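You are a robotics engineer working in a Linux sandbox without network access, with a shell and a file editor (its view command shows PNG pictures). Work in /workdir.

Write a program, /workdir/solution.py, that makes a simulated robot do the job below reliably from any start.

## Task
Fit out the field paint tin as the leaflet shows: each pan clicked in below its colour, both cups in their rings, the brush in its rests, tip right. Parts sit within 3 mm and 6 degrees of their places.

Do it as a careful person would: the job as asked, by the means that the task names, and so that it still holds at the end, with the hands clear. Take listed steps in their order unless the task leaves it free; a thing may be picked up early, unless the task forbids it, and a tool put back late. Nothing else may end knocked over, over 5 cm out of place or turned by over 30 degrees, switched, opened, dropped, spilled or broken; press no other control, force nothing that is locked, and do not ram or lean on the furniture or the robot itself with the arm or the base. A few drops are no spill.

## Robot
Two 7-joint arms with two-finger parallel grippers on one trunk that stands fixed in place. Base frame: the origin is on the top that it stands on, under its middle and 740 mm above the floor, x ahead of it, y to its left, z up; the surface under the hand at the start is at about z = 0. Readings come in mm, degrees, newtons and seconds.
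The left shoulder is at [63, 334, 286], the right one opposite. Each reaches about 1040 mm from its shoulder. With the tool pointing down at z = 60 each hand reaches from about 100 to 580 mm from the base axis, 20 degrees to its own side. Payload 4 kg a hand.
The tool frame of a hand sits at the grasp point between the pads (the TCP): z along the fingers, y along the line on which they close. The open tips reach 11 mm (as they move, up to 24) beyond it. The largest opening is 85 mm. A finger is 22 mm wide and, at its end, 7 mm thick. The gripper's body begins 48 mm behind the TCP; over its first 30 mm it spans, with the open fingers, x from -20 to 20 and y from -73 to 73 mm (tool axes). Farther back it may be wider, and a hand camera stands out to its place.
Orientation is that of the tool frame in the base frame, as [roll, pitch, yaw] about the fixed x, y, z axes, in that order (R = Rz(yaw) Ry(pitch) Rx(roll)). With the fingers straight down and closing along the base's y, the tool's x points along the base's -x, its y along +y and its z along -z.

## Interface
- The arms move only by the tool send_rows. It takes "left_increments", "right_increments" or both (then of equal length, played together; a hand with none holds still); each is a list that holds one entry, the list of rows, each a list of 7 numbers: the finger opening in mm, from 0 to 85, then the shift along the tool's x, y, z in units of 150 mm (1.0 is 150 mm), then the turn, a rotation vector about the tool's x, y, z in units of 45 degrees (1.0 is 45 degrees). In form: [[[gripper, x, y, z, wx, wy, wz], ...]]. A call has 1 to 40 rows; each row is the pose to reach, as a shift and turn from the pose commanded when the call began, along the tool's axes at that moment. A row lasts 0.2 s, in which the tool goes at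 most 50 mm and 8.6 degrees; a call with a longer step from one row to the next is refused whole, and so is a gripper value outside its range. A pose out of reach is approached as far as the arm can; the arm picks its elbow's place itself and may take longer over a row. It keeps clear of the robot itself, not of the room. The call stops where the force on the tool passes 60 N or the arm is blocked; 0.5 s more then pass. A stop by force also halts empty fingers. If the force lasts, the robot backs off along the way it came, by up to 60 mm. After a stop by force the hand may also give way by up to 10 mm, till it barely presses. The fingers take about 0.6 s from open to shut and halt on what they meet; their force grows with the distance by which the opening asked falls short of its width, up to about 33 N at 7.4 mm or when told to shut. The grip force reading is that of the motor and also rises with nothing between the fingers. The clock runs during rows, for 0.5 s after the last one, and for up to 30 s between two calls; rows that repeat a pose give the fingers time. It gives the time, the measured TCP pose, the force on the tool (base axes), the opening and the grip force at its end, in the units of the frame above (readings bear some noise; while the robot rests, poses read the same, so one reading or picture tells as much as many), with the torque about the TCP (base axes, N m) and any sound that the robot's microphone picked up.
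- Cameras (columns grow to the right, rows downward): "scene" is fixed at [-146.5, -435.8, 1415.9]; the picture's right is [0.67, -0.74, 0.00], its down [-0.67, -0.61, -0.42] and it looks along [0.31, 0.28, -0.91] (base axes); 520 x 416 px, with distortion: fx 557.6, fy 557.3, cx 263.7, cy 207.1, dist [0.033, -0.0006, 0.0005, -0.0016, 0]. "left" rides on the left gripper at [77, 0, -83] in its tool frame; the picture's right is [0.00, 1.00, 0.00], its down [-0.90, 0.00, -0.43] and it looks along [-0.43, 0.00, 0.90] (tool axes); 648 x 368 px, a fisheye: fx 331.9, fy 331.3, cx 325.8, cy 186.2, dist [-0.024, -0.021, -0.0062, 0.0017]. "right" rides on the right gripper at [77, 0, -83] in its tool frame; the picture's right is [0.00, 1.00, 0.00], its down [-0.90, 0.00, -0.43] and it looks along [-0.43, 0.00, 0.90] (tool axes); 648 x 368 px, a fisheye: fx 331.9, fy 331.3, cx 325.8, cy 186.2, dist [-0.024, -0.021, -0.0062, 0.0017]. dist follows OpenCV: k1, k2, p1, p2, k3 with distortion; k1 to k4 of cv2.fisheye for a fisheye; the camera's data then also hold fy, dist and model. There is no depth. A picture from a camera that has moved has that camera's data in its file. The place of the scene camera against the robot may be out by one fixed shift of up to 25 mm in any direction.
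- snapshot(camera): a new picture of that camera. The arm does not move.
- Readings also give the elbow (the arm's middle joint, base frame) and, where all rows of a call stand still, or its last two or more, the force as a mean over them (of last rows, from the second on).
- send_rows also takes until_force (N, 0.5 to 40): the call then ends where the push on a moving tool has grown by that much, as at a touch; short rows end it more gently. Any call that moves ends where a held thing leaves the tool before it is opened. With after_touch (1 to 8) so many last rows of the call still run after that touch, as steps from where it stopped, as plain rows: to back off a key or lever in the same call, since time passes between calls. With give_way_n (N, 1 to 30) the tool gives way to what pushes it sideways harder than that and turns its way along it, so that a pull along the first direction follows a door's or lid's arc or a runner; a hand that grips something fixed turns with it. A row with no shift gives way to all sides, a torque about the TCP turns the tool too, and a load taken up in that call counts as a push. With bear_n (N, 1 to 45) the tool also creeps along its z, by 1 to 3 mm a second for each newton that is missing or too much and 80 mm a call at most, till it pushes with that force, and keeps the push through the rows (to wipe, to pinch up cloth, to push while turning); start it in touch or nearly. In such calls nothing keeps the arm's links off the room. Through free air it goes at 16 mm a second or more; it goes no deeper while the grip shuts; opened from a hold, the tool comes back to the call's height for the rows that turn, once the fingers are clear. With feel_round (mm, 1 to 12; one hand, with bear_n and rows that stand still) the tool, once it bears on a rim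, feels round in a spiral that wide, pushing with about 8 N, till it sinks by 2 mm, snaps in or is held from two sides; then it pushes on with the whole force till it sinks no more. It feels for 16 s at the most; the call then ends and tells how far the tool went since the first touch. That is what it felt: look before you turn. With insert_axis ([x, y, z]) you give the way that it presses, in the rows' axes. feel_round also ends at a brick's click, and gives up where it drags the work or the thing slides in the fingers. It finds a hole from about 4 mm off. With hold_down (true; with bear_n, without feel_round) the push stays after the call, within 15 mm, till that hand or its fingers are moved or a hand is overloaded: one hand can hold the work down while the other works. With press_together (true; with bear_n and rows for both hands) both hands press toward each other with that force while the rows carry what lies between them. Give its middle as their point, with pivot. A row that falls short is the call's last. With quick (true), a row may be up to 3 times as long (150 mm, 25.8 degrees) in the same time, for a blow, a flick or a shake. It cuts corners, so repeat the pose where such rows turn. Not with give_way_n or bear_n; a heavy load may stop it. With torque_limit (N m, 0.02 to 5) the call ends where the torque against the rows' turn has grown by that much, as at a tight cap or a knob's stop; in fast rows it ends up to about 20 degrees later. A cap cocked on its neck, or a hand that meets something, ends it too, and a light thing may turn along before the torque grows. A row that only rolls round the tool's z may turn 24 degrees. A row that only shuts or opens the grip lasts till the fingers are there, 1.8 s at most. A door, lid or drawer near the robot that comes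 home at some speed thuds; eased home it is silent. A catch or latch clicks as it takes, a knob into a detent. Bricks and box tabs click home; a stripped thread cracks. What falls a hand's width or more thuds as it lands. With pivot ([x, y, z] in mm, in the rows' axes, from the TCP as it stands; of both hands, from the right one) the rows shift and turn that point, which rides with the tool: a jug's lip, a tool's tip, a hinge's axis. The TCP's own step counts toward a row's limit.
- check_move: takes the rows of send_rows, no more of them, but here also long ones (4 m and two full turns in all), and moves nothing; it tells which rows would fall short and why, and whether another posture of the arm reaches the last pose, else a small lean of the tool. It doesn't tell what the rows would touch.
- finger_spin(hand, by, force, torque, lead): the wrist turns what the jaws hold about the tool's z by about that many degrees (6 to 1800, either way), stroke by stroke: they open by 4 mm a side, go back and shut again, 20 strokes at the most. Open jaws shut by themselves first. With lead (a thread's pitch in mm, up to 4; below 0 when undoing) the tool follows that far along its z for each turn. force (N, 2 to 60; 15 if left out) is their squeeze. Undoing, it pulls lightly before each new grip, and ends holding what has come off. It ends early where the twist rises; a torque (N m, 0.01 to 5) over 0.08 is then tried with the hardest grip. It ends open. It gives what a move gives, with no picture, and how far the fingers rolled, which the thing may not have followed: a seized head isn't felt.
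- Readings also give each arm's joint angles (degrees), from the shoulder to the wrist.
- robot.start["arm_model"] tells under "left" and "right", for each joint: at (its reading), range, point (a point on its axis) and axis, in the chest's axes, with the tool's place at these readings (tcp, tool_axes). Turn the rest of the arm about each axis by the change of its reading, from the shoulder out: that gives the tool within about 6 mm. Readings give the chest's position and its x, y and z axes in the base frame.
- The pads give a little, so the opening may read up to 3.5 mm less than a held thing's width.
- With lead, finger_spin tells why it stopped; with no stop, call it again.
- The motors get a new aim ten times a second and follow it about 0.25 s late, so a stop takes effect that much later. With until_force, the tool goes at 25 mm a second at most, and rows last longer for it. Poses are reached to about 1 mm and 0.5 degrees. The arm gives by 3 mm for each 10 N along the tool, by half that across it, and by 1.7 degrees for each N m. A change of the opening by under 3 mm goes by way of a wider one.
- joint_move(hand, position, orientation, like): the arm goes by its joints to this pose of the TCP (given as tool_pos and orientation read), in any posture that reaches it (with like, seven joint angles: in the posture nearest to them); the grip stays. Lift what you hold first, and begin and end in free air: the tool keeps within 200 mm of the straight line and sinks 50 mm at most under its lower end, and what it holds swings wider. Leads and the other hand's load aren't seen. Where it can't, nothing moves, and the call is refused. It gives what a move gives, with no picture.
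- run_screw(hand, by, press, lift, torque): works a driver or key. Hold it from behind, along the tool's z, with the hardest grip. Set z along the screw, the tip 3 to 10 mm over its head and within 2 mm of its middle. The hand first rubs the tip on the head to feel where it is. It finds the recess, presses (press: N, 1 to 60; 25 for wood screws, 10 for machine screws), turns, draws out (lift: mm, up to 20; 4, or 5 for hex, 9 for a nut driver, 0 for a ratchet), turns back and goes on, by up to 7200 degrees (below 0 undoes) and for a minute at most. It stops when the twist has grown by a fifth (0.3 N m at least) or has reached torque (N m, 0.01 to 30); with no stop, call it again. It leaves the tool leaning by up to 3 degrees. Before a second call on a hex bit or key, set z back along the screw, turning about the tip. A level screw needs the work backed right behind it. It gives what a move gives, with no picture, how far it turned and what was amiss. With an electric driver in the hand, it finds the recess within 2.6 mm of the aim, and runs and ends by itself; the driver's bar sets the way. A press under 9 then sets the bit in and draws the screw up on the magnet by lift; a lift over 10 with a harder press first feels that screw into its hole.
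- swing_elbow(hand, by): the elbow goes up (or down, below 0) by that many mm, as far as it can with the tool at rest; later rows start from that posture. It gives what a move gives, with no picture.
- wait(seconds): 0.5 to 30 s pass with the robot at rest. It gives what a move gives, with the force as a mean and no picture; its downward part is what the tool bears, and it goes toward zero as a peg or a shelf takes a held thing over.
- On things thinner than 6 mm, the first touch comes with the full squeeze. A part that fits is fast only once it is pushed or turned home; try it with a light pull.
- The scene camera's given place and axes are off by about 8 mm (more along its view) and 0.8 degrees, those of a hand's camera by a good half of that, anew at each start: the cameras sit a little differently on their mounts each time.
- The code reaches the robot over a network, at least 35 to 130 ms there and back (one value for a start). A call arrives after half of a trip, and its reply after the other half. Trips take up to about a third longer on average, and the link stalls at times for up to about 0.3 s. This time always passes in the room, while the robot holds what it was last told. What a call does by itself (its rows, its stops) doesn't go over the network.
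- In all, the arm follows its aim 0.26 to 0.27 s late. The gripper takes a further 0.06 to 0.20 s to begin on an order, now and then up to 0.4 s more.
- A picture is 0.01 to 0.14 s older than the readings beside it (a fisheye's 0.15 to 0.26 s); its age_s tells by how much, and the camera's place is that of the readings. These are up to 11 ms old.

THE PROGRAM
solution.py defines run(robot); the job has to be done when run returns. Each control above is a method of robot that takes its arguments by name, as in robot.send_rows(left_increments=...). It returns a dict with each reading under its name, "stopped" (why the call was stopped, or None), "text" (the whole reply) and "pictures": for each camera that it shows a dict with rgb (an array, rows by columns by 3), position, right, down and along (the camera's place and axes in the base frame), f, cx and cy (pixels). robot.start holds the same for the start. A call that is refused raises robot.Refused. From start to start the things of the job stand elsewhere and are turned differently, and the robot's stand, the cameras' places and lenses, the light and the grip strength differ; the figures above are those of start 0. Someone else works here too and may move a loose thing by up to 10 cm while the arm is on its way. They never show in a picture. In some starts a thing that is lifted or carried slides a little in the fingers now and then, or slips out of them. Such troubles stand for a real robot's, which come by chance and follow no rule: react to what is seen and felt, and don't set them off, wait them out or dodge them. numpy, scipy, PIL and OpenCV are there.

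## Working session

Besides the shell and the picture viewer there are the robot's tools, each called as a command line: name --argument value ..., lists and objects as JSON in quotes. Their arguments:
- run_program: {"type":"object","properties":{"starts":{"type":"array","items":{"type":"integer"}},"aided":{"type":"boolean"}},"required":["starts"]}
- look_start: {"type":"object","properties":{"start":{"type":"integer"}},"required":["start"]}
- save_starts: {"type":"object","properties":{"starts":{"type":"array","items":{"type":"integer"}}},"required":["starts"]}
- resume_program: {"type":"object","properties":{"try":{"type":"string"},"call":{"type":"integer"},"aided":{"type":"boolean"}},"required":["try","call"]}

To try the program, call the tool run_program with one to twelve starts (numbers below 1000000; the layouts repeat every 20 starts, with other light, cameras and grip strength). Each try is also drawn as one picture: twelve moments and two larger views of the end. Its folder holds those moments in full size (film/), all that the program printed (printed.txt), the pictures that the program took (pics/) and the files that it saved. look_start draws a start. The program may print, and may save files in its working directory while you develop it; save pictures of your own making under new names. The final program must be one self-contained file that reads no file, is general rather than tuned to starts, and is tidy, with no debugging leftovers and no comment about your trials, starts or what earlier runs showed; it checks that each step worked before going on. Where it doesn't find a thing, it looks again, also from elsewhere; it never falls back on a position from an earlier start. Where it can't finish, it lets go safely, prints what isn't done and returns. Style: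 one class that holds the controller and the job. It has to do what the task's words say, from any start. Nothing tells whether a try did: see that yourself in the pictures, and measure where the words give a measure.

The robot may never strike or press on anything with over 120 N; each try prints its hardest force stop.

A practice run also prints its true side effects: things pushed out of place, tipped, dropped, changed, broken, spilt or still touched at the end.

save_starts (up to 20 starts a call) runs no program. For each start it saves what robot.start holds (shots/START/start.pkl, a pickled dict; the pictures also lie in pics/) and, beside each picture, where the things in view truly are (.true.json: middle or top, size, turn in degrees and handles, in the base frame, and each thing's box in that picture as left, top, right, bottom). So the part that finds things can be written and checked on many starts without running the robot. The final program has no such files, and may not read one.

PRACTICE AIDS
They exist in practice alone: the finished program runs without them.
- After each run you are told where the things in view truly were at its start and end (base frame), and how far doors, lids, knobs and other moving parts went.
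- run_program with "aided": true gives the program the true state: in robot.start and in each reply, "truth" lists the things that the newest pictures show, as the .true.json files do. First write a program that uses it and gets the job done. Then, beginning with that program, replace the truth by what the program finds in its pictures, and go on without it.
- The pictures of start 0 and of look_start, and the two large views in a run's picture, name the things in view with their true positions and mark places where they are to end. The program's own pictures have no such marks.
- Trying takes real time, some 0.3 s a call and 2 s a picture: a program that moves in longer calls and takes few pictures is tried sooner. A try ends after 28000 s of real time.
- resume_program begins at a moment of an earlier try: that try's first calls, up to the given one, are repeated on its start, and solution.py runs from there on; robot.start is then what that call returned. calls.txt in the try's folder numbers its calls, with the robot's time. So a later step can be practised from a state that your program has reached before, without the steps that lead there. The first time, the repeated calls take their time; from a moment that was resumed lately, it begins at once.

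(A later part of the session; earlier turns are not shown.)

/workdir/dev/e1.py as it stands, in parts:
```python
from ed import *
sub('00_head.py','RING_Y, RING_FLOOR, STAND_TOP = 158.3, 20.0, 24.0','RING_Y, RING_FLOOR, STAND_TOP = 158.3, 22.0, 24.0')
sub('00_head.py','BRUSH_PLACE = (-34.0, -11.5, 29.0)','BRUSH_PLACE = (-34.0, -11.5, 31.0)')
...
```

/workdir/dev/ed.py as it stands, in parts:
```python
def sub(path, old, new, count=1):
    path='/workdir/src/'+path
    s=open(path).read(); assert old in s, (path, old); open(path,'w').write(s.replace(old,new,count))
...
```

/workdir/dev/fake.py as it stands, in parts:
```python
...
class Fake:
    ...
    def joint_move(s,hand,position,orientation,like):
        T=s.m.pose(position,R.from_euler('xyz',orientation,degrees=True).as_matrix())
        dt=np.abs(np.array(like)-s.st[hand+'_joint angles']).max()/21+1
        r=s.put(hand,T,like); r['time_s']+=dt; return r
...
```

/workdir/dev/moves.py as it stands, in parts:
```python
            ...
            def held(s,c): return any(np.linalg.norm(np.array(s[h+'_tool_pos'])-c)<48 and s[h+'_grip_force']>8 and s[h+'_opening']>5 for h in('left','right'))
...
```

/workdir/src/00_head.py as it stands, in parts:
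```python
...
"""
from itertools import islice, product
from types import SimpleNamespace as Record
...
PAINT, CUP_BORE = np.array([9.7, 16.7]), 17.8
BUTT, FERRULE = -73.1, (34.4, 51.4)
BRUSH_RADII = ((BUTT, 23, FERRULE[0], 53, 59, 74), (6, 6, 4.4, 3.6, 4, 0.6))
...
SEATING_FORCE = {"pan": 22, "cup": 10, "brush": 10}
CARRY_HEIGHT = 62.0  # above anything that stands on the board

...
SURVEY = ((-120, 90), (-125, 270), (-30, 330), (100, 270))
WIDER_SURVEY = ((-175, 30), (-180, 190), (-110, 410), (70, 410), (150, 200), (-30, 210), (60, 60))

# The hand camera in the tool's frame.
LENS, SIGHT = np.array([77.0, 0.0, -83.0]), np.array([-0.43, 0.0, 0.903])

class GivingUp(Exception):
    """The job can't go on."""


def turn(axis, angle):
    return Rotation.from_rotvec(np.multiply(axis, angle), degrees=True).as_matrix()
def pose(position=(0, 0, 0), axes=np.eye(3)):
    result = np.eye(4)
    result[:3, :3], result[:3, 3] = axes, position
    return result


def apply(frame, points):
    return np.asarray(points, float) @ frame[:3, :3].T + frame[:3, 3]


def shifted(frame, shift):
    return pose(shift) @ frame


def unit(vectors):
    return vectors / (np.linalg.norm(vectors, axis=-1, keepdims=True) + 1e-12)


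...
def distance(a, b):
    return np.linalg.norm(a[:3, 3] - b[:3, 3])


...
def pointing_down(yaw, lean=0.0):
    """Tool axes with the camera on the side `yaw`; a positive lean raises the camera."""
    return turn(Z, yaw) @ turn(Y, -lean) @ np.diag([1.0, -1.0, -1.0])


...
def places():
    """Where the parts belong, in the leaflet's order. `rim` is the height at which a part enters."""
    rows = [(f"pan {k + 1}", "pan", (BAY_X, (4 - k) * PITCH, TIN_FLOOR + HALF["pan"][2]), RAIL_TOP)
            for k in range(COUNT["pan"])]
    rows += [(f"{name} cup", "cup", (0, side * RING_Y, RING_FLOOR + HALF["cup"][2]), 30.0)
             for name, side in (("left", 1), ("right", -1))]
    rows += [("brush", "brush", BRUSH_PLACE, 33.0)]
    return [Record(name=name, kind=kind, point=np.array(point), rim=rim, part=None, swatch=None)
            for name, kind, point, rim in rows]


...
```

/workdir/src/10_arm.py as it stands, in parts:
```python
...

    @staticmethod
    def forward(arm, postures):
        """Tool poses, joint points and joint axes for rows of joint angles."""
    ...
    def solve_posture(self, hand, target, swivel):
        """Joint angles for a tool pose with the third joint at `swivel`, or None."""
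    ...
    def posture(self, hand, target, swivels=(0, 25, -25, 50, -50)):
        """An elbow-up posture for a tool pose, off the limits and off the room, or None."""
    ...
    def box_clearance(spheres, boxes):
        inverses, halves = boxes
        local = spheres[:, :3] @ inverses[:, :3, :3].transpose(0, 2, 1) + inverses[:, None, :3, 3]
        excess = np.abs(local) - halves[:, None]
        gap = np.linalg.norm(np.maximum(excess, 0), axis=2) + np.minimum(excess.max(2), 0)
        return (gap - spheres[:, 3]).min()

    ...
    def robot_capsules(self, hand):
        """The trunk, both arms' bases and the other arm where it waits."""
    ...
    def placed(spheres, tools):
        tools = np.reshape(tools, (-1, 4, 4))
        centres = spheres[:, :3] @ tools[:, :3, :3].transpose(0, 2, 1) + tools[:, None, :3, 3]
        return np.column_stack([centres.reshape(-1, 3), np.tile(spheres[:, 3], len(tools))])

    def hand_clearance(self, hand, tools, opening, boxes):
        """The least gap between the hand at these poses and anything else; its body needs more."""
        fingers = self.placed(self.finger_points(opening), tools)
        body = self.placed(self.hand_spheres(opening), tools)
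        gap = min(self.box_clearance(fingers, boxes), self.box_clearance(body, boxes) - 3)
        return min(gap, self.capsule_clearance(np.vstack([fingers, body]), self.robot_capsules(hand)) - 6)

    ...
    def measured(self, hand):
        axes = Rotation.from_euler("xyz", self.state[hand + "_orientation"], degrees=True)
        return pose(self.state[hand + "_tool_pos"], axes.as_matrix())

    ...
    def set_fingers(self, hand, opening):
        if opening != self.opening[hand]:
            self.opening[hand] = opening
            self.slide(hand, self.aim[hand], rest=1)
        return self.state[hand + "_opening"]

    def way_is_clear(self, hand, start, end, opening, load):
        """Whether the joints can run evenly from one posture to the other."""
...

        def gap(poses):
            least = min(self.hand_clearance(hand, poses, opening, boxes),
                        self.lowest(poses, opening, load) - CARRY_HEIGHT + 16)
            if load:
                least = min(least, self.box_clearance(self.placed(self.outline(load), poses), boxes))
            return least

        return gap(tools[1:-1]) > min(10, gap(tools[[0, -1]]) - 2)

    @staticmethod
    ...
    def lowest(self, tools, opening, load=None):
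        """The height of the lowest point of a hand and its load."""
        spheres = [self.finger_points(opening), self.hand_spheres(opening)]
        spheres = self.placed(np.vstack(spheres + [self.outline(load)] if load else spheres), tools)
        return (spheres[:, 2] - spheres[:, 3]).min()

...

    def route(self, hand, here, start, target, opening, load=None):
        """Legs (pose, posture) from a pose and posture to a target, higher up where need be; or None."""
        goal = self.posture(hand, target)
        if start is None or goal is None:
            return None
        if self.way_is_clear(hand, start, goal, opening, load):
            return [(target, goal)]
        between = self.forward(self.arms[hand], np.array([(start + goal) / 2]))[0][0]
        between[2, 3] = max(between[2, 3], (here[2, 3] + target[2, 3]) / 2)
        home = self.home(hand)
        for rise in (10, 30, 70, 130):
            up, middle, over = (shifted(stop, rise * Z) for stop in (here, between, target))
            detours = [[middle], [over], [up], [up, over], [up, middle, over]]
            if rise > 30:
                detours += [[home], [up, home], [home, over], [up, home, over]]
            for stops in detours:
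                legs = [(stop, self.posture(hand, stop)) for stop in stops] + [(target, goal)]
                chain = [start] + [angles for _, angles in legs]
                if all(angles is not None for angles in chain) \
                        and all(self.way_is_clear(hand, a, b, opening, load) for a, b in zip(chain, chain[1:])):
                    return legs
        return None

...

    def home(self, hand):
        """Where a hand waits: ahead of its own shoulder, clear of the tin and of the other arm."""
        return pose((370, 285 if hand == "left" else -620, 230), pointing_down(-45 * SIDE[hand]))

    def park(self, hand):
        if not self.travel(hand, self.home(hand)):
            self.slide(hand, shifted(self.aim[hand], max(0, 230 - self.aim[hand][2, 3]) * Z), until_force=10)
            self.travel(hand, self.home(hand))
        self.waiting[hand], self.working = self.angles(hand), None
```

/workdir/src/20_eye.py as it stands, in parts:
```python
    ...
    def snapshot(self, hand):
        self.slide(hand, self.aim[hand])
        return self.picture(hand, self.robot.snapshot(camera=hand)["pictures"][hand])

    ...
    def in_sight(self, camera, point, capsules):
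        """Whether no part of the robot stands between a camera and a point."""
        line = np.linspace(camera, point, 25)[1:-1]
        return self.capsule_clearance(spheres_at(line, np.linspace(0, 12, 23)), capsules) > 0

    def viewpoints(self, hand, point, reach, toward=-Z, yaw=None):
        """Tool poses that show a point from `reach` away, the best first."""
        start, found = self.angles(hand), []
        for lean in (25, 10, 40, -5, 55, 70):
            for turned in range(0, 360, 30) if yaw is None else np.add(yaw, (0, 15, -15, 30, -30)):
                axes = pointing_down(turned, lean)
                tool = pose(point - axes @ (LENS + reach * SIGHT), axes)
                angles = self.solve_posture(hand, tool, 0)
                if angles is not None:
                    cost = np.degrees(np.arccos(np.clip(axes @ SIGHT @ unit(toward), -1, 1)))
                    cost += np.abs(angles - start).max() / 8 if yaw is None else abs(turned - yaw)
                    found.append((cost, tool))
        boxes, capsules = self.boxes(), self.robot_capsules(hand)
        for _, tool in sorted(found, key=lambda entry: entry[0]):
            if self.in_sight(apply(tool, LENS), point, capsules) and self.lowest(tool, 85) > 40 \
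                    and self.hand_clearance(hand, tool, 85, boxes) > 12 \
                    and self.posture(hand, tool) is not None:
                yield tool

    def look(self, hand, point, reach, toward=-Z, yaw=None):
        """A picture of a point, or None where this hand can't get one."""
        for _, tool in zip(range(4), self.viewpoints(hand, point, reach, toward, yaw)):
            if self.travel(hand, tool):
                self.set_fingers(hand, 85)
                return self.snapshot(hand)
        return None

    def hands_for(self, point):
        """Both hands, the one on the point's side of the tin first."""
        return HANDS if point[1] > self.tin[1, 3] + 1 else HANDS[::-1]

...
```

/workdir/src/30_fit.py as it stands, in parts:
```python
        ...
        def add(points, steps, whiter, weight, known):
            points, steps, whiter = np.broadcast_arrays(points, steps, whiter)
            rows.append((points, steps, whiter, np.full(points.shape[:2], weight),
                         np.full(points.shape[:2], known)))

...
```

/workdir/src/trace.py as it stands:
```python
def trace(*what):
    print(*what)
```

```bash
cd /workdir/dev; for f in ed.py rl.py rl2.py ev.py t_ghost.py moves.py refus.py t_plan.py; do echo "=== $f"; cat $f; done; ls -la ../runs/009_start107 ../runs/009_start107/* | head -60; du -sh ../runs/*
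```

```text
=== ed.py
def sub(path, old, new, count=1):
    path='/workdir/src/'+path
    s=open(path).read(); assert old in s, (path, old); open(path,'w').write(s.replace(old,new,count))
def between(path, start, end, new):
    path='/workdir/src/'+path
    s=open(path).read(); i=s.index(start); k=s.index(end,i) if end else len(s); open(path,'w').write(s[:i]+new+s[k:])
=== rl.py
import pickle,cv2,numpy as np,glob,sys
sys.path.insert(0,'/workdir/dev')
from fake import load,Refused
from mont import mont
np.set_printoptions(precision=2,suppress=True,linewidth=170)
def read(run):
    if isinstance(run,int): run=sorted(glob.glob(f'/workdir/runs/*_start{run}'))[-1]
    out=[];f=open(run+'/log.pkl','rb')
    while True:
        try: n,a,r=pickle.load(f)
        except EOFError: break
        if isinstance(r,dict) and r.get('pictures'):
            for v in r['pictures'].values(): v['rgb']=cv2.imdecode(v['rgb'],1)
        out.append((n,a,r))
    return out
class Stub:
    Refused=Refused
    def __init__(s,start): s.start=start
def shots(m,run):
    """job and list of picture records with .tag and .truth"""
    L=read(run); j=m.PaintTinJob(Stub(L[0][2])); P=[]; tag='start'
    for h in ('left','right'):
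        p=j.picture(h,L[0][2]['pictures'][h]); p.tag='start'; p.truth=L[0][2].get('truth'); p.call=0; P.append(p)
    k=0
    for n,a,r in L[1:]:
        if n=='note': tag=a[0]; continue
        k+=1
        if not isinstance(r,dict): continue
        if 'left_tool_pos' in r: j.state=r; j.waiting={h:j.angles(h) for h in m.HANDS}
        if n=='snapshot' and a['camera']!='scene':
            p=j.picture(a['camera'],r['pictures'][a['camera']]); p.tag=tag; p.truth=r.get('truth'); p.call=k; P.append(p)
    return j,P
def u8(p): return p.rgb.astype(np.uint8)
if __name__=='__main__':
    m=load(); ims=[];lab=[]
    for s in sys.argv[4:]:
        j,P=shots(m,int(s))
        for i,p in enumerate(P):
            if sys.argv[1] in p.tag: ims.append(u8(p)); lab.append(f'{s} {i} {p.hand} {p.tag}')
    mont(ims,'/workdir/view/a.png',int(sys.argv[2]),float(sys.argv[3]),lab)
=== rl2.py
from ev import *
import re
def session(m,start,upto=10**9):
    """job with mounts/white/tin as printed, and its pictures"""
    run=start if isinstance(start,str) else sorted(glob.glob(f'/workdir/runs/*_start{start}'))[-1]
    out=[];f=open(run+'/log.pkl','rb'); P=[]; k=-1
    while k<upto:
        try: n,a,r=pickle.load(f)
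        except EOFError: break
        k+=1
        if n=='start':
            j=m.PaintTinJob(Stub(r)); continue
        if not isinstance(r,dict): continue
        if 'left_tool_pos' in r: j.state=r; j.waiting={h:j.angles(h) for h in m.HANDS}
        if n=='snapshot':
            g=dict(r['pictures'][a['camera']]); g['rgb']=cv2.imdecode(g['rgb'],1)
            p=j.picture(a['camera'],g); p.truth=r.get('truth'); p.call=k; p.time=j.state['time_s']; P.append(p)
    T=[]
    for line in open(run+'/printed.txt'):
        if line.startswith(('tin right','tin left')):
            v=[float(x) for x in re.findall(r'-?\d+\.?\d*',line)]; j.mount[line.split()[1]]=np.array(v[4:10]); T.append(v[:4])
    T=np.mean(T,0); j.tin=m.pose(T[:3],m.turn(m.Z,T[3]))
    for h in ('right','left'): j.read_chart([p for p in P if p.hand==h][:4])
    for p in P: j.prepare(p)
    return j,P
def show(P,cols=3,scale=1.0,out='a'):
    mont([u8(p) for p in P],f'/workdir/view/{out}.png',cols,scale,[f'{p.call} {p.hand} t={p.time:.0f}' for p in P])
def set_truth(m,j,T):
    """seat the pans/cups that truly sit in their places"""
    j.parts=[]
    for pl in j.places:
        pl.part=None; w=m.apply(j.tin,pl.point)
        for t in truth_parts(T):
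            if pl.kind in t['name'].replace('paint','') and np.linalg.norm(t['centre']-w)<3:
                pl.part=m.Record(kind=pl.kind,pose=j.tin@m.pose(pl.point,m.turn(m.Z,-90))); j.parts.append(pl.part)
    j.draw_relief()
def triples(m,j,P,reach=(140,260)):
    i=0
    while i+3<=len(P):
        V=P[i:i+3]
        if all(p.opening>80 for p in V):
            C=[j.camera(p) for p in V]; A=sum(np.eye(3)-np.outer(c[:3,2],c[:3,2]) for c in C); b=sum((np.eye(3)-np.outer(c[:3,2],c[:3,2]))@c[:3,3] for c in C)
            x=np.linalg.lstsq(A,b,rcond=None)[0]
            if max(np.linalg.norm(np.cross(x-c[:3,3],c[:3,2])) for c in C)<6 and 0<x[2]<60 and V[0].time>100:
                yield x,V; i+=3; continue
        i+=1
=== ev.py
from rl import *
def truth_parts(T):
    return [t for t in T if any(k in t['name'] for k in ('paint pan','cup','brush'))]
def compare(m,p,T):
    ts=[t for t in truth_parts(T) if p.kind in t['name'].replace('paint','')]
    if not ts: return None,'FALSE'
    t=min(ts,key=lambda t:np.linalg.norm(t['centre']-p.pose[:3,3])); d=p.pose[:3,3]-t['centre']
    tilt=np.degrees(np.arccos(np.clip(p.pose[2,2],-1,1)))
    bad=np.abs(d).max()>2 or (p.kind!='brush' and abs(tilt-t['tilt'])>6)
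    return t,'%s %s d=%s tilt %d/%d head(x %d y %d z %d)/%d'%('BAD' if bad else 'ok ',t['name'],d.round(1),tilt,t['tilt'],*[m.heading(p.pose[:3,k]) for k in range(3)],t['yaw'])
def setup(m,s):
    j,P=shots(m,s)
    for h in ('left','right'):
        C=[j.prepare(p) for p in P if p.tag=='cal' and p.hand==h]
        if len(C)==6: C=[C[i] for i in (0,3,1,4,5)]
        C=C[:4]; assert j.solve_mount(C); j.read_chart(C)
        j.tin=j.fit_mount(j.tin,C+[j.prepare(p) for p in P if p.tag=='survey' and p.hand==h],(4,3,2,2))
    for p in P: j.prepare(p)
    return j,P
def draw(j,p,parts):
    im=cv2.resize(u8(p),None,fx=2,fy=2,interpolation=cv2.INTER_CUBIC)
    for q in parts:
        _,px,_,w,_=j.expected_edges(q.kind,q.pose[None],p)
        for u in px[0][w[0]>.02]: cv2.circle(im,tuple((u*2+.5).round().astype(int).tolist()),1,(255,0,255),-1)
    return im
=== t_ghost.py
from rl2 import *
m=load()
for run in sys.argv[2:]:
    j,P=session(m,'/workdir/runs/'+run,1100); n=0; done=[]
    for x,V in triples(m,j,P):
        if any(np.linalg.norm(x-d)<8 for d in done): continue
        done.append(x)
        T=list({str(t['centre']):t for p in V for t in p.truth}.values()); set_truth(m,j,T)
        loose=[t for t in truth_parts(T) if not any(np.linalg.norm(t['centre']-q.pose[:3,3])<3 for q in j.parts)]
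        near=[t for t in loose if np.linalg.norm((t['centre']-x)[:2])<70]
        if near: x=np.array(near[0]['centre'])
        for kind in sys.argv[1].split(','):
            fits=[f for l in (0,1) for f in j.search(kind,bool(l),x,V,radius=10) if j.plausible(m.Record(**dict(vars(f),share=1,evidence=99)))]
            if not fits: continue
            f=max(fits,key=lambda f:f.evidence)
            print(run[-3:],V[0].call,x.round(),'TRUE '+near[0]['name'][:9] if near else '-',kind,f.pose[:3,3].round(),f.pose[2,:3].round(1),'ev %.0f sh %.2f'%(f.evidence,f.share),[round(float(j.agreement(kind,f.pose,[p])[1]),2) for p in V],'col %.0f'%sum(j.colour_evidence(kind,f.pose,p) for p in V))
=== moves.py
"""List part moves while no hand holds them, and slips."""
import pickle,sys,glob,numpy as np
for run in sys.argv[1:]:
    f=open(run+'/log.pkl','rb'); k=-1; last={}; st=None; print('==',run); cups=[]
    while True:
        try: n,a,r=pickle.load(f)
        except EOFError: break
        k+=1
        if not isinstance(r,dict): continue
        prev=st
        if 'left_tool_pos' in r: st=r
        heard=[l for l in r.get('text','').split('\n') if 'heard' in l and 'snap' not in l]
        if heard or r.get('stopped') and 'as much as was asked' not in r['stopped']: print('  ',k,n,st['time_s'],heard,(r.get('stopped') or '')[:90])
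        for t in r.get('truth') or []:
            name=t['name']
            if not any(w in name for w in('paint pan','cup','brush')): continue
            c=np.array(t['centre'])
            if 'cup' in name:
                if not cups or len(cups)<2 and np.linalg.norm(cups[0]-c)>150: cups.append(c)
                i=int(np.argmin([np.linalg.norm(c-x) for x in cups])); cups[i]=c; name+=str(i)
            def held(s,c): return any(np.linalg.norm(np.array(s[h+'_tool_pos'])-c)<48 and s[h+'_grip_force']>8 and s[h+'_opening']>5 for h in('left','right'))
            h=held(st,c)
            if name in last:
                c0,h0,k0,t0=last[name]
                if np.linalg.norm(c-c0)>2.5 and not h and (not h0 or np.linalg.norm(c-c0)>6):
                    print('  ',k0,'->',k,n,st['time_s'],name,c0,'->',c,'tilt',t0,t['tilt'],'was held' if h0 else 'FREE','hands',[round(np.linalg.norm(np.array(st[x+'_tool_pos'])-c0)) for x in('left','right')])
            last[name]=(c,h,k,t['tilt'])
=== refus.py
import pickle,sys,numpy as np
for run in sys.argv[1:]:
    f=open(run+'/log.pkl','rb'); k=-1; st=None
    while True:
        try: n,a,r=pickle.load(f)
        except EOFError: break
        k+=1
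        if isinstance(r,str):
            h=a.get('hand','left'); print(run[-12:],k,n,r[:100],'\n   from',st[h+'_tool_pos'],st[h+'_orientation'],st[h+'_joint angles'],st[h+'_elbow'],'\n   to',{x:np.round(y,1).tolist() for x,y in a.items() if x!='hand'})
        elif 'left_tool_pos' in r: st=r
=== t_plan.py
"""plans for all layouts from true poses (awkward ones from fitted poses or guessed), no physics"""
from ev import *
from fake import Fake
import time
m=load(); L=pickle.load(open('/workdir/dev/layouts.pkl','rb'))
names='yellow orange red pink purple blue teal green brown'.split()
def true_pose(t,flip):
    c=np.array(t['centre'],float); k=t['tilt']
    if 'brush' in t['name']: return m.pose(c)
    if k<3: return m.pose(c,m.turn(m.Z,t['yaw']))
    if k>177: return m.pose(c,m.turn(m.Z,t['yaw'])@m.turn(m.X,180))
    if abs(k-90)<3: return m.pose(c,m.turn(m.Z,SIDEYAW.get((l,t['name'].split()[0]),t['yaw']))@m.turn(m.Y,90))
    return m.pose(c,m.turn(m.Z,LEAN[l])@m.turn(m.X,k))
SIDEYAW={(7,'orange'):136,(7,'red'):179,(7,'teal'):-170,(8,'red'):152,(14,'teal'):-178}
LEAN={14:-91,4:-90,6:-90}
for l in map(int,sys.argv[1:]):
    f=Fake(m,l); j=m.PaintTinJob(f); T=L[l]
    j.tin=m.pose(T['field paint tin']['centre'][:2]+[0])
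    for h in ('right','left'): j.park(h)
    P={n:m.Record(kind='pan' if ' pan' in n else 'cup' if 'cup' in n else 'brush',pose=true_pose(t,0)) for n,t in T.items() if ' pan' in n or 'cup' in n or 'brush' in n}
    j.parts=list(P.values()); print('==',l)
    for k,place in enumerate(j.places):
        part=P[names[k]+' paint pan'] if k<9 else j.part_for(place)
        for step in range(6):
            t0=time.time(); plan=j.plan(part,place,[]); dt=time.time()-t0
            if plan is None: print('  NO PLAN',place.name,part.pose[:3,3],part.pose[2,:3]); break
            tool=part.pose@np.linalg.inv(plan.grip); h=plan.hand
            j.set_fingers(h,plan.opening); ok=j.travel(h,j.approach(tool,plan.opening)[0]); c0=f.calls
            j.slide(h,tool); j.set_fingers(h,plan.width); j.held[h]=m.Record(part=part,grip=plan.grip); j.slide(h,j.raised(tool,plan.width,j.held[h]))
            plan.direct=plan.turns is None; target=plan.target; top=[]; jm=f.joint_move; f.joint_move=lambda **k:(top.append(k['position'][2]),jm(**k))[1]; c0=f.calls
            ok2=j.carry(h,target); legs=f.calls-c0; f.joint_move=jm; goal=target@np.linalg.inv(plan.grip); j.slide(h,goal); j.state[h+'_force']=[0,0,0]; j.let_go(h,plan.width+8)
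            if not(plan.direct and ok and ok2 and step==0 and h==j.hands_for(tool[:3,3])[0] and dt<2 and max(top)<140):
                print(' ',place.name,h[0],plan.turns,'' if ok and ok2 else 'NOROUTE','top %d c%d %.0fs'%(max(top),plan.rank,dt),*tool[:2,3].round().astype(int),'lean %d %d'%(m.lean_of(tool),m.lean_of(goal)),'w%d'%plan.width,'->',*target[:2,3].round().astype(int))
            if plan.direct: place.part=part; j.draw_relief(); break
-rw-r--r-- 1 agent agent   38156 Jan  1  1970 ../runs/009_start107/calls.txt
-rw-r--r-- 1 agent agent 1420926 Jan  1  1970 ../runs/009_start107/film.png
-rw-r--r-- 1 agent agent   55751 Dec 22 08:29 ../runs/009_start107/printed.txt
-rw-r--r-- 1 agent agent   85415 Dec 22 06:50 ../runs/009_start107/solution.py

../runs/009_start107:
total 1576
drwxr-xr-x  2 agent agent    4096 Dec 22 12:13 .
drwxr-xr-x 18 agent agent    4096 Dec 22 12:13 ..
-rw-r--r--  1 agent agent   38156 Jan  1  1970 calls.txt
-rw-r--r--  1 agent agent 1420926 Jan  1  1970 film.png
-rw-r--r--  1 agent agent   55751 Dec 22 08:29 printed.txt
-rw-r--r--  1 agent agent   85415 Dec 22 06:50 solution.py
340K	../runs/002_start14
15M	../runs/003_start3
29M	../runs/004_start5
9.7M	../runs/005_start5
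16M	../runs/006_start3
11M	../runs/007_start102
13M	../runs/007_start107
11M	../runs/007_start108
12M	../runs/007_start113
12M	../runs/007_start114
11M	../runs/007_start119
1.4M	../runs/008_start112
23M	../runs/009_start102
1.6M	../runs/009_start107
21M	../runs/009_start112
1.6M	../runs/009_start114
```

View /workdir/start0/pics/000_scene.png

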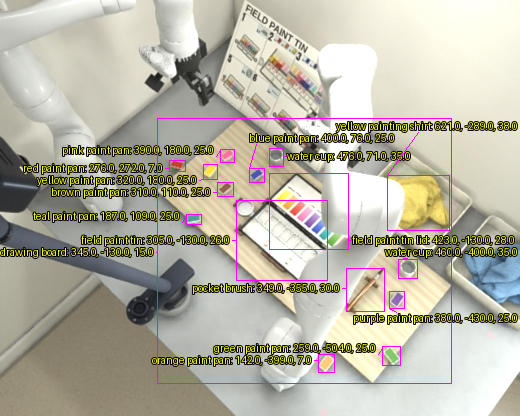

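```bash
cd /workdir; cat runs/009_start112/printed.txt | cut -c1-200 | head -150; cat dev/fake.py
```

```text
tin right [ 305.23 -130.12   -0.08] -0.07 [-2.15 -0.41 -4.45 -0.22 -0.14 -0.72]
tin left [ 304.71 -129.72    0.57] -0.03 [-0.89 -0.15 -3.81 -0.17 -0.37  0.03]
  fit cup [460. 140.  35.] [0. 0. 1.] 1 21.5 0.97 True
  fit cup [ 460. -400.   35.] [0. 0. 1.] 2 33.9 0.94 True
  fit brush [ 349. -355.   30.] [-0.  0.  1.] 3 46.1 0.85 True
  fit pan [271. 214.  25.] [ 0. -0.  1.] 3 62.9 0.97 True
  fit pan [ 380. -430.   25.] [-0. -0.  1.] 2 43.8 0.96 True
  fit pan [390. 180.  25.] [0. 0. 1.] 2 39.3 0.96 True
  fit pan [223. 115.  25.] [-0. -0.  1.] 3 62.6 0.96 True
  fit pan [ 259. -507.   25.] [-0. -0.  1.] 2 35.7 0.96 True
  fit pan [ 311. -430.   25.] [0. 0. 1.] 2 37.5 0.91 True
  fit pan [320. 180.  25.] [-0. -0.  1.] 2 45.0 0.95 True
  fit pan [330.  90.  25.] [-0.  0.  1.] 3 47.0 0.88 True
  fit pan [424.  25.  25.] [-0. -0.  1.] 3 48.6 0.96 True
plan pan 1 127.0 left None [320.3 180.1  25.3] [-0. -0.  1.] tool z [ 0. -0. -1.] cost 1 50.0 [321. -26.  29.] [0. 0. 1.]
confirm pan [ 0.1  0.1 -0. ] 0.1 32.0 0.98
tin [ 304.97 -129.62    0.24] -0.01 29.5 0.98
press pan 1 [0.17 0.13 0.08] [1.1, -0.6, -0.4] stopped in row 12 (left hand): the force on the tool changed by as muc ['heard: snap']
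plan pan 2 164.3 right None [ 259.4 -506.8   25.2] [-0. -0.  1.] tool z [ 0. -0. -1.] cost 0 50.0 [321. -52.  29.] [0. 0. 1.]
confirm pan [-0.8 -0.  -0. ] 7.0 -25.8 0.04
  fit pan [ 310. -479.   25.] [-0.  0.  1.] 1 14.5 0.82 False
plan pan 2 186.0 right None [ 309.5 -478.6   25.2] [-0.  0.  1.] tool z [-0. -0. -1.] cost 0 50.0 [321. -52.  29.] [0. 0. 1.]
confirm pan [ 0.3  0.5 -0.1] 0.6 28.9 0.94
travel stopped stopped (right hand): the held thing left the tool; the commanded pose is now the measured one 425.2991701069171
A pan slipped out of the right hand.
  fit pan [ 312. -477.   25.] [-0. -0.  1.] 3 71.9 0.9 True
plan pan 2 227.2 right None [ 311.6 -477.2   24.9] [-0. -0.  1.] tool z [-0. -0. -1.] cost 0 50.0 [321. -52.  29.] [0. 0. 1.]
confirm pan [-0.2 -0.2 -0. ] 0.2 27.9 0.9
tin [ 304.68 -129.98    0.22] -0.1 74.0 0.98
press pan 2 [ 0.62 -0.33  2.82] [0.6, -1.1, 1.5] stopped in row 10 (right hand): the force on the tool changed by as mu ['heard: snap']
plan pan 3 263.8 left None [271.3 214.1  25.1] [ 0. -0.  1.] tool z [-0.09  0.01 -1.  ] cost 10 50.00000000000001 [321. -78.  29.] [0. 0. 1.]
confirm pan [0.  0.1 0. ] 0.1 32.6 0.98
tin [ 305.5  -129.51    0.25] -0.07 55.7 0.99
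press pan 3 [ 0.14 -0.12  2.  ] [0.0, -0.8, 0.6] stopped in row 11 (left hand): the force on the tool changed by as muc ['heard: snap']
plan pan 4 316.3 left None [390.1 180.   25.3] [0. 0. 1.] tool z [-0.  0. -1.] cost 3 50.0 [ 321. -104.   29.] [0. 0. 1.]
confirm pan [0.5 0.3 0. ] 0.3 31.9 0.98
tin [ 305.79 -129.76    0.26] -0.09 71.3 0.99
press pan 4 [ 0.18 -0.47  4.53] [0.7, 0.5, 0.0] stopped in row 9 (left hand): the force on the tool changed by as much []
press pan 4 [-0.22  0.23  0.03] [0.3, 1.5, 1.9] stopped in row 2 (left hand): it sank and bears again, or is held from ['the left tool went since the first touch: [-0.5, 0.6, -0.8]', 'heard: snap']
plan pan 5 341.3 right None [ 380.5 -430.1   25.1] [-0. -0.  1.] tool z [ 0. -0. -1.] cost 2 50.0 [ 322. -130.   29.] [0. 0. 1.]
confirm pan [-0.2 -0.3 -0.1] 0.3 22.6 0.8
tin [ 304.68 -130.57    0.21] -0.09 78.0 0.98
press pan 5 [ 0.31 -0.13 -0.04] [-0.4, -0.1, 0.8] stopped in row 12 (right hand): the force on the tool changed by as mu ['heard: snap']
plan pan 6 381.2 left None [424.1  25.2  25.1] [-0. -0.  1.] tool z [ 0. -0. -1.] cost 2 50.0 [ 321. -156.   29.] [0. 0. 1.]
confirm pan [0.2 0.  0. ] 0.1 31.8 0.98
tin [ 305.26 -129.78    0.25] -0.04 77.7 0.99
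press pan 6 [ 0.06 -0.03 -0.7 ] [-1.2, 1.5, 6.2]  ['heard: snap']
plan pan 7 421.9 left None [223.2 115.2  25.1] [-0. -0.  1.] tool z [-0. -0. -1.] cost 7 50.0 [ 321. -182.   29.] [0. 0. 1.]
confirm pan [-0.1  0.1  0. ] 0.1 30.3 0.96
tin [ 305.7  -130.25    0.25] -0.05 78.3 0.99
press pan 7 [ 0.23 -0.41  2.04] [-0.7, 0.4, 0.8] stopped in row 11 (left hand): the force on the tool changed by as muc ['heard: snap']
plan pan 8 467.6 right None [ 310.6 -430.1   25.1] [0. 0. 1.] tool z [-0.  0. -1.] cost 3 50.0 [ 321. -208.   29.] [0. 0. 1.]
confirm pan [-0.4 -0.3 -0.1] 0.2 23.9 0.83
tin [ 305.32 -130.63    0.23] -0.09 44.5 0.98
press pan 8 [-0.12  0.08 -0.28] [0.6, -0.3, 0.6] stopped in row 12 (right hand): the force on the tool changed by as mu ['heard: snap']
plan pan 9 508.0 left None [330.2  90.2  25.3] [-0.  0.  1.] tool z [ 0. -0. -1.] cost 1 50.0 [ 321. -234.   29.] [0. 0. 1.]
confirm pan [ 0.1  0.3 -0. ] 0.0 32.1 0.98
tin [ 305.48 -129.95    0.25] -0.06 61.7 0.99
press pan 9 [ 0.07  0.29 -0.03] [0.3, -1.4, 0.4] stopped in row 12 (left hand): the force on the tool changed by as muc ['heard: snap']
tin [ 305.41 -130.33    0.23] -0.12 125.7 0.99
inspect pan 1 0.91
sits pan 1 [ 0.4  0.  -0.5] 0.3
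inspect pan 2 0.89
sits pan 2 [ 0.4 -0.  -0.7] 0.1
inspect pan 3 0.91
sits pan 3 [ 0.4 -0.1 -0.4] 0.2
inspect pan 4 0.85
sits pan 4 [ 0.4  0.1 -0.6] 0.8
inspect pan 5 0.76
sits pan 5 [ 0.4 -0.1 -0.7] 0.5
inspect pan 6 0.83
sits pan 6 [ 0.4 -0.1 -0.4] 1.3
inspect pan 7 0.88
sits pan 7 [ 0.5 -0.3 -0.8] 0.3
inspect pan 8 0.91
sits pan 8 [ 0.4 -0.1 -0.2] 0.4
inspect pan 9 0.92
sits pan 9 [ 0.4 -0.2 -0.4] 0.8
plan left cup 570.2 left None [459.9 140.1  35.3] [0. 0. 1.] tool z [ 0.  0. -1.] cost 2 54.00000000000001 [306.  28.  39.] [0. 0. 1.]
confirm cup [0.6 0.2 0.1] 0.3 25.2 0.91
tin [ 305.61 -130.21    0.25] -0.1 19.2 0.95
press left cup [-0.52  0.1   3.93] [-0.3, 0.5, 0.9] stopped in row 12 (left hand): the force on the tool changed by as muc []
plan right cup 605.6 right None [ 460.4 -400.4   35.2] [0. 0. 1.] tool z [ 0.  0. -1.] cost 2 54.0 [ 305. -289.   39.] [0. 0. 1.]
confirm cup [-0.3 -0.  -0. ] 0.1 21.2 0.82
tin [ 305.34 -131.07    0.24] -0.17 16.3 0.93
press right cup [-0.93 -0.54  1.47] [-0.3, -2.2, 0.4] stopped in row 13 (right hand): the force on the tool changed by as mu []
tin [ 305.41 -129.91    0.2 ] -0.12 188.9 0.97
inspect pan 1 0.83
sits pan 1 [ 0.3  0.4 -1.3] 0.5
inspect pan 2 0.87
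sits pan 2 [ 0.4  0.2 -1.2] 0.3
inspect pan 3 0.77
sits pan 3 [ 0.5  0.2 -1.3] 0.5
inspect pan 4 0.72
sits pan 4 [ 0.4  0.1 -1.1] 0.7
inspect pan 5 0.76
sits pan 5 [ 0.4  0.  -1.1] 0.3
inspect pan 6 0.87
sits pan 6 [ 0.5 -0.1 -1.1] 1.5
inspect pan 7 0.88
sits pan 7 [ 0.4 -0.2 -1. ] 1.0
inspect pan 8 0.89
sits pan 8 [ 0.4 -0.  -0.8] 0.4
inspect pan 9 0.91
sits pan 9 [ 0.4 -0.3 -0.8] 1.2
inspect left cup 0.94
sits left cup [ 0.2  0.5 -0.8] 0.7
inspect right cup 0.95
sits right cup [ 0.5 -0.3 -0.7] 0.9
plan brush 663.5 right None [ 349.4 -355.4   29.8] [-0.  0.  1.] tool z [-0. -0. -1.] cost -5 26.00000000000002 [ 271. -141.   31.] [0. 0. 1.]
confirm brush [ 0.1  0.  -0.3] 0.4 20.2 0.77
tin [ 305.68 -129.47    0.23] -0.12 73.2 0.99
press brush [ 0.2   0.19 -0.54] [-0.7, 0.3, 0.8] stopped in row 15 (right hand): the force on the tool changed by as mu []
tin [ 305.68 -129.83    0.21] -0.1 196.3 0.99
inspect pan 1 0.82
sits pan 1 [ 0.5  0.4 -1.4] 1.4
inspect pan 2 0.87
sits pan 2 [ 0.5  0.  -1. ] 0.2
inspect pan 3 0.79
sits pan 3 [ 0.6  0.  -1.2] 0.7
inspect pan 4 0.73
sits pan 4 [ 0.5 -0.1 -0.7] 0.5
inspect pan 5 0.79
sits pan 5 [ 0.5 -0.  -0.8] 0.7
inspect pan 6 0.88
sits pan 6 [ 0.5 -0.1 -0.6] 1.3
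inspect pan 7 0.89
sits pan 7 [ 0.5 -0.2 -0.7] 0.8
inspect pan 8 0.89
sits pan 8 [ 0.5 -0.1 -0.6] 0.4
inspect pan 9 0.91
sits pan 9 [ 0.5 -0.2 -0.5] 1.2
inspect left cup 0.94
sits left cup [ 0.2  0.4 -0.8] 0.8
inspect right cup 0.88
sits right cup [ 0.6 -0.3 -0.6] 0.8
inspect brush 0.86
sits brush [ 0.6  0.7 -0.9] 0.2
The tin is fitted out.
"""Kinematic stand-in for the robot: moves exactly, no physics, blank pictures."""
import pickle,numpy as np,sys,importlib.util
from scipy.spatial.transform import Rotation as R
def load(path='/workdir/solution.py'):
    spec=importlib.util.spec_from_file_location('sol',path); m=importlib.util.module_from_spec(spec); spec.loader.exec_module(m); return m
class Refused(Exception): pass
class Fake:
    Refused=Refused
    def __init__(s,m,layout):
        s.m=m; s.start=pickle.load(open(f'/workdir/shots/{layout}/start.pkl','rb'))
        s.start['truth']=[t for t in pickle.load(open('/workdir/dev/layouts.pkl','rb'))[layout].values()]
        s.st=dict(s.start); s.j=m.PaintTinJob(s); s.calls=0
    def put(s,h,T,q):
        s.st=dict(s.st); s.st[h+'_tool_pos']=T[:3,3].tolist(); s.st[h+'_orientation']=R.from_matrix(T[:3,:3]).as_euler('xyz',degrees=True).tolist(); s.st[h+'_joint angles']=list(q); s.st['text']=''; s.j.state=s.st; s.calls+=1
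        return s.st
    def joint_move(s,hand,position,orientation,like):
        T=s.m.pose(position,R.from_euler('xyz',orientation,degrees=True).as_matrix())
        dt=np.abs(np.array(like)-s.st[hand+'_joint angles']).max()/21+1
        r=s.put(hand,T,like); r['time_s']+=dt; return r
    def send_rows(s,**k):
        h='left' if 'left_increments' in k else 'right'; rows=k[h+'_increments'][0]; r=np.array(rows[-1])
        T=s.j.measured(h)@s.m.pose(r[1:4]*150,R.from_rotvec(r[4:]*45,degrees=True).as_matrix())
        q=s.j.solve_posture(h,T,s.st[h+'_joint angles'][2]*s.j.arms[h].signs[2])
        o=s.put(h,T,q); o[h+'_opening']=r[0]; o['time_s']+=.2*len(rows)+.6; return o
    def check_move(s,**k): return {'text':'every row is in reach'}
    def snapshot(s,camera): return {'pictures':{camera:s.start['pictures'][camera]},'truth':[]}
if __name__=='__main__':
    import os; os.chdir('/tmp'); m=load()
    for l in sys.argv[1:]:
        print('=====',l); m.run(Fake(m,int(l)))
```

```bash
cd /workdir/dev; cp -r ../src ../dev/src_009; cat > /tmp/e.py <<'EOF'
import sys; sys.path.insert(0,'/workdir/dev')
from ed import *
# ---- head
sub('00_head.py','BUTT, FERRULE = -73.1, (34.4, 51.4)','BUTT, FERRULE = -72.7, (34.8, 51.8)')
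sub('00_head.py','CARRY_HEIGHT = 62.0  # above anything that stands on the board','SAFE_HEIGHT, CARRY_HEIGHT = 60.0, 66.0  # above anything that stands on the board or in the tin')
sub('00_head.py','''WIDER_SURVEY = ((-175, 30), (-180, 190), (-110, 410), (70, 410), (150, 200), (-30, 210), (60, 60))
''','''WIDER_SURVEY = ((-175, 30), (-180, 190), (-110, 410), (70, 410), (150, 200), (-30, 210))
TIN_SURVEY = ((0, 85), (115, 60))
''')
sub('00_head.py','''class GivingUp(Exception):
    """The job can't go on."""


''','')
sub('00_head.py','import islice, product','import chain, islice, product')
sub('00_head.py','rim=rim, part=None, swatch=None)','rim=rim, part=None, swatch=None, tries=0)')
# ---- arm
between('10_arm.py','''        def gap(poses):
            least = min(self.hand_clearance''','''    @staticmethod
    def outline''','''        def gap(poses):
            least = self.hand_clearance(hand, poses, opening, boxes)
            return min(least, self.box_clearance(self.placed(self.outline(load), poses), boxes)) if load else least

        way, ends = tools[1:-1], tools[[0, -1]]
        return self.lowest(way, opening, load) > min(SAFE_HEIGHT, self.lowest(ends, opening, load) - 1) \\
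            and gap(way) > min(8, gap(ends) - 2)

''')
between('10_arm.py','    def route(self','    def home(self','''    def detours(self, hand, here, between, target):
        """Stops on the way from one pose to another: none, then ever higher and farther round."""
        home, outward = self.home(hand), unit((here[:3, 3] - self.arms[hand].shoulder) * (X + Y))
        yield []
        for rise in (10, 30, 70, 130):
            up, middle, over = (shifted(stop, rise * Z) for stop in (here, between, target))
            yield from ([middle], [over], [up], [up, over], [up, middle, over])
            if rise > 30:
                out = shifted(up, rise * outward)
                yield from ([out], [out, over], [home], [up, home], [out, home], [home, over],
                            [up, home, over], [out, home, over])

    def route(self, hand, here, start, target, opening, load=None, refused=()):
        """Legs (pose, posture) from a pose and posture to a target, or None. Refused legs are left out."""
        goal = self.posture(hand, target)
        if start is None or goal is None:
            return None
        between = self.forward(self.arms[hand], np.array([(start + goal) / 2]))[0][0]
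        between[2, 3] = max(between[2, 3], (here[2, 3] + target[2, 3]) / 2)
        for stops in self.detours(hand, here, between, target):
            poses, postures = [here, *stops, target], [start, *(self.posture(hand, stop) for stop in stops), goal]
            if any(distance(a, c) < 35 and distance(b, d) < 35 for a, b in zip(poses, poses[1:]) for c, d in refused):
                continue
            if all(angles is not None for angles in postures) \\
                    and all(self.way_is_clear(hand, a, b, opening, load) for a, b in zip(postures, postures[1:])):
                return list(zip(poses, postures))[1:]
        return None

    def travel(self, hand, target):
        """Take the tool through free air to a pose, the other arm waiting; True if it got there."""
        if self.working not in (None, hand):
            self.park(self.working)
        self.working, refused = hand, []
        while len(refused) < 8:
            legs = self.route(hand, self.aim[hand], self.angles(hand), target, self.state[hand + "_opening"],
                              self.held[hand], refused)
            if not legs:
                trace("no route", hand, target[:3, 3].round())
                break
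            for stop, angles in legs:
                orientation = Rotation.from_matrix(stop[:3, :3]).as_euler("xyz", degrees=True)
                try:
                    self.state = self.robot.joint_move(hand=hand, position=stop[:3, 3].tolist(),
                                                       orientation=orientation.tolist(), like=angles.tolist())
                except self.robot.Refused:
                    trace("refused", hand, self.aim[hand][:3, 3].round(), stop[:3, 3].round())
                    refused.append((self.aim[hand], stop))
                    break
                if self.state["stopped"] or distance(self.measured(hand), stop) > 4:
                    trace("travel stopped", self.state["stopped"])
                    self.aim[hand] = self.measured(hand)
                    return False
                self.aim[hand] = stop
            else:
                return True
        return False

''')
# ---- eye
between('20_eye.py','    def viewpoints','    def hands_for','''    def viewpoints(self, hand, point, reach, toward=-Z, yaw=None):
        """Tool poses that show a point from `reach` away, or a little farther; the best first."""
        start, found = self.angles(hand), []
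        yaws = range(0, 360, 30) if yaw is None else np.add(yaw, (0, 15, -15, 30, -30))
        for lean, turned, farther in product((25, 10, 40, -5, 55, 70), yaws, (0, 35, 80)):
            axes = pointing_down(turned, lean)
            tool = pose(point - axes @ (LENS + (reach + farther) * SIGHT), axes)
            angles = self.solve_posture(hand, tool, 0) if self.lowest(tool, 85) > SAFE_HEIGHT else None
            if angles is not None:
                cost = np.degrees(np.arccos(np.clip(axes @ SIGHT @ unit(toward), -1, 1))) + farther / 3
                cost += np.abs(angles - start).max() / 8 if yaw is None else abs(turned - yaw)
                found.append((cost, tool))
        boxes, capsules = self.boxes(), self.robot_capsules(hand)
        for _, tool in sorted(found, key=lambda entry: entry[0]):
            if self.in_sight(apply(tool, LENS), point, capsules) and self.hand_clearance(hand, tool, 85, boxes) > 8 \\
                    and self.posture(hand, tool) is not None:
                yield tool

    def look(self, hand, point, reach, toward=-Z, yaw=None):
        """A picture of a point, or None where this hand can't get one."""
        for tool in islice(self.viewpoints(hand, point, reach, toward, yaw), 4):
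            self.set_fingers(hand, 85)
            if self.travel(hand, tool):
                return self.snapshot(hand)
        return None

''')
EOF
python /tmp/e.py; grep -n "GivingUp" ../src/*.py
```

```text
../src/50_know.py:14:            raise GivingUp("the tin was not found")
../src/50_know.py:29:        raise GivingUp(f"the {hand} camera doesn't show the chart as it should")
../src/70_job.py:235:            except (GivingUp, self.robot.Refused) as reason:
```

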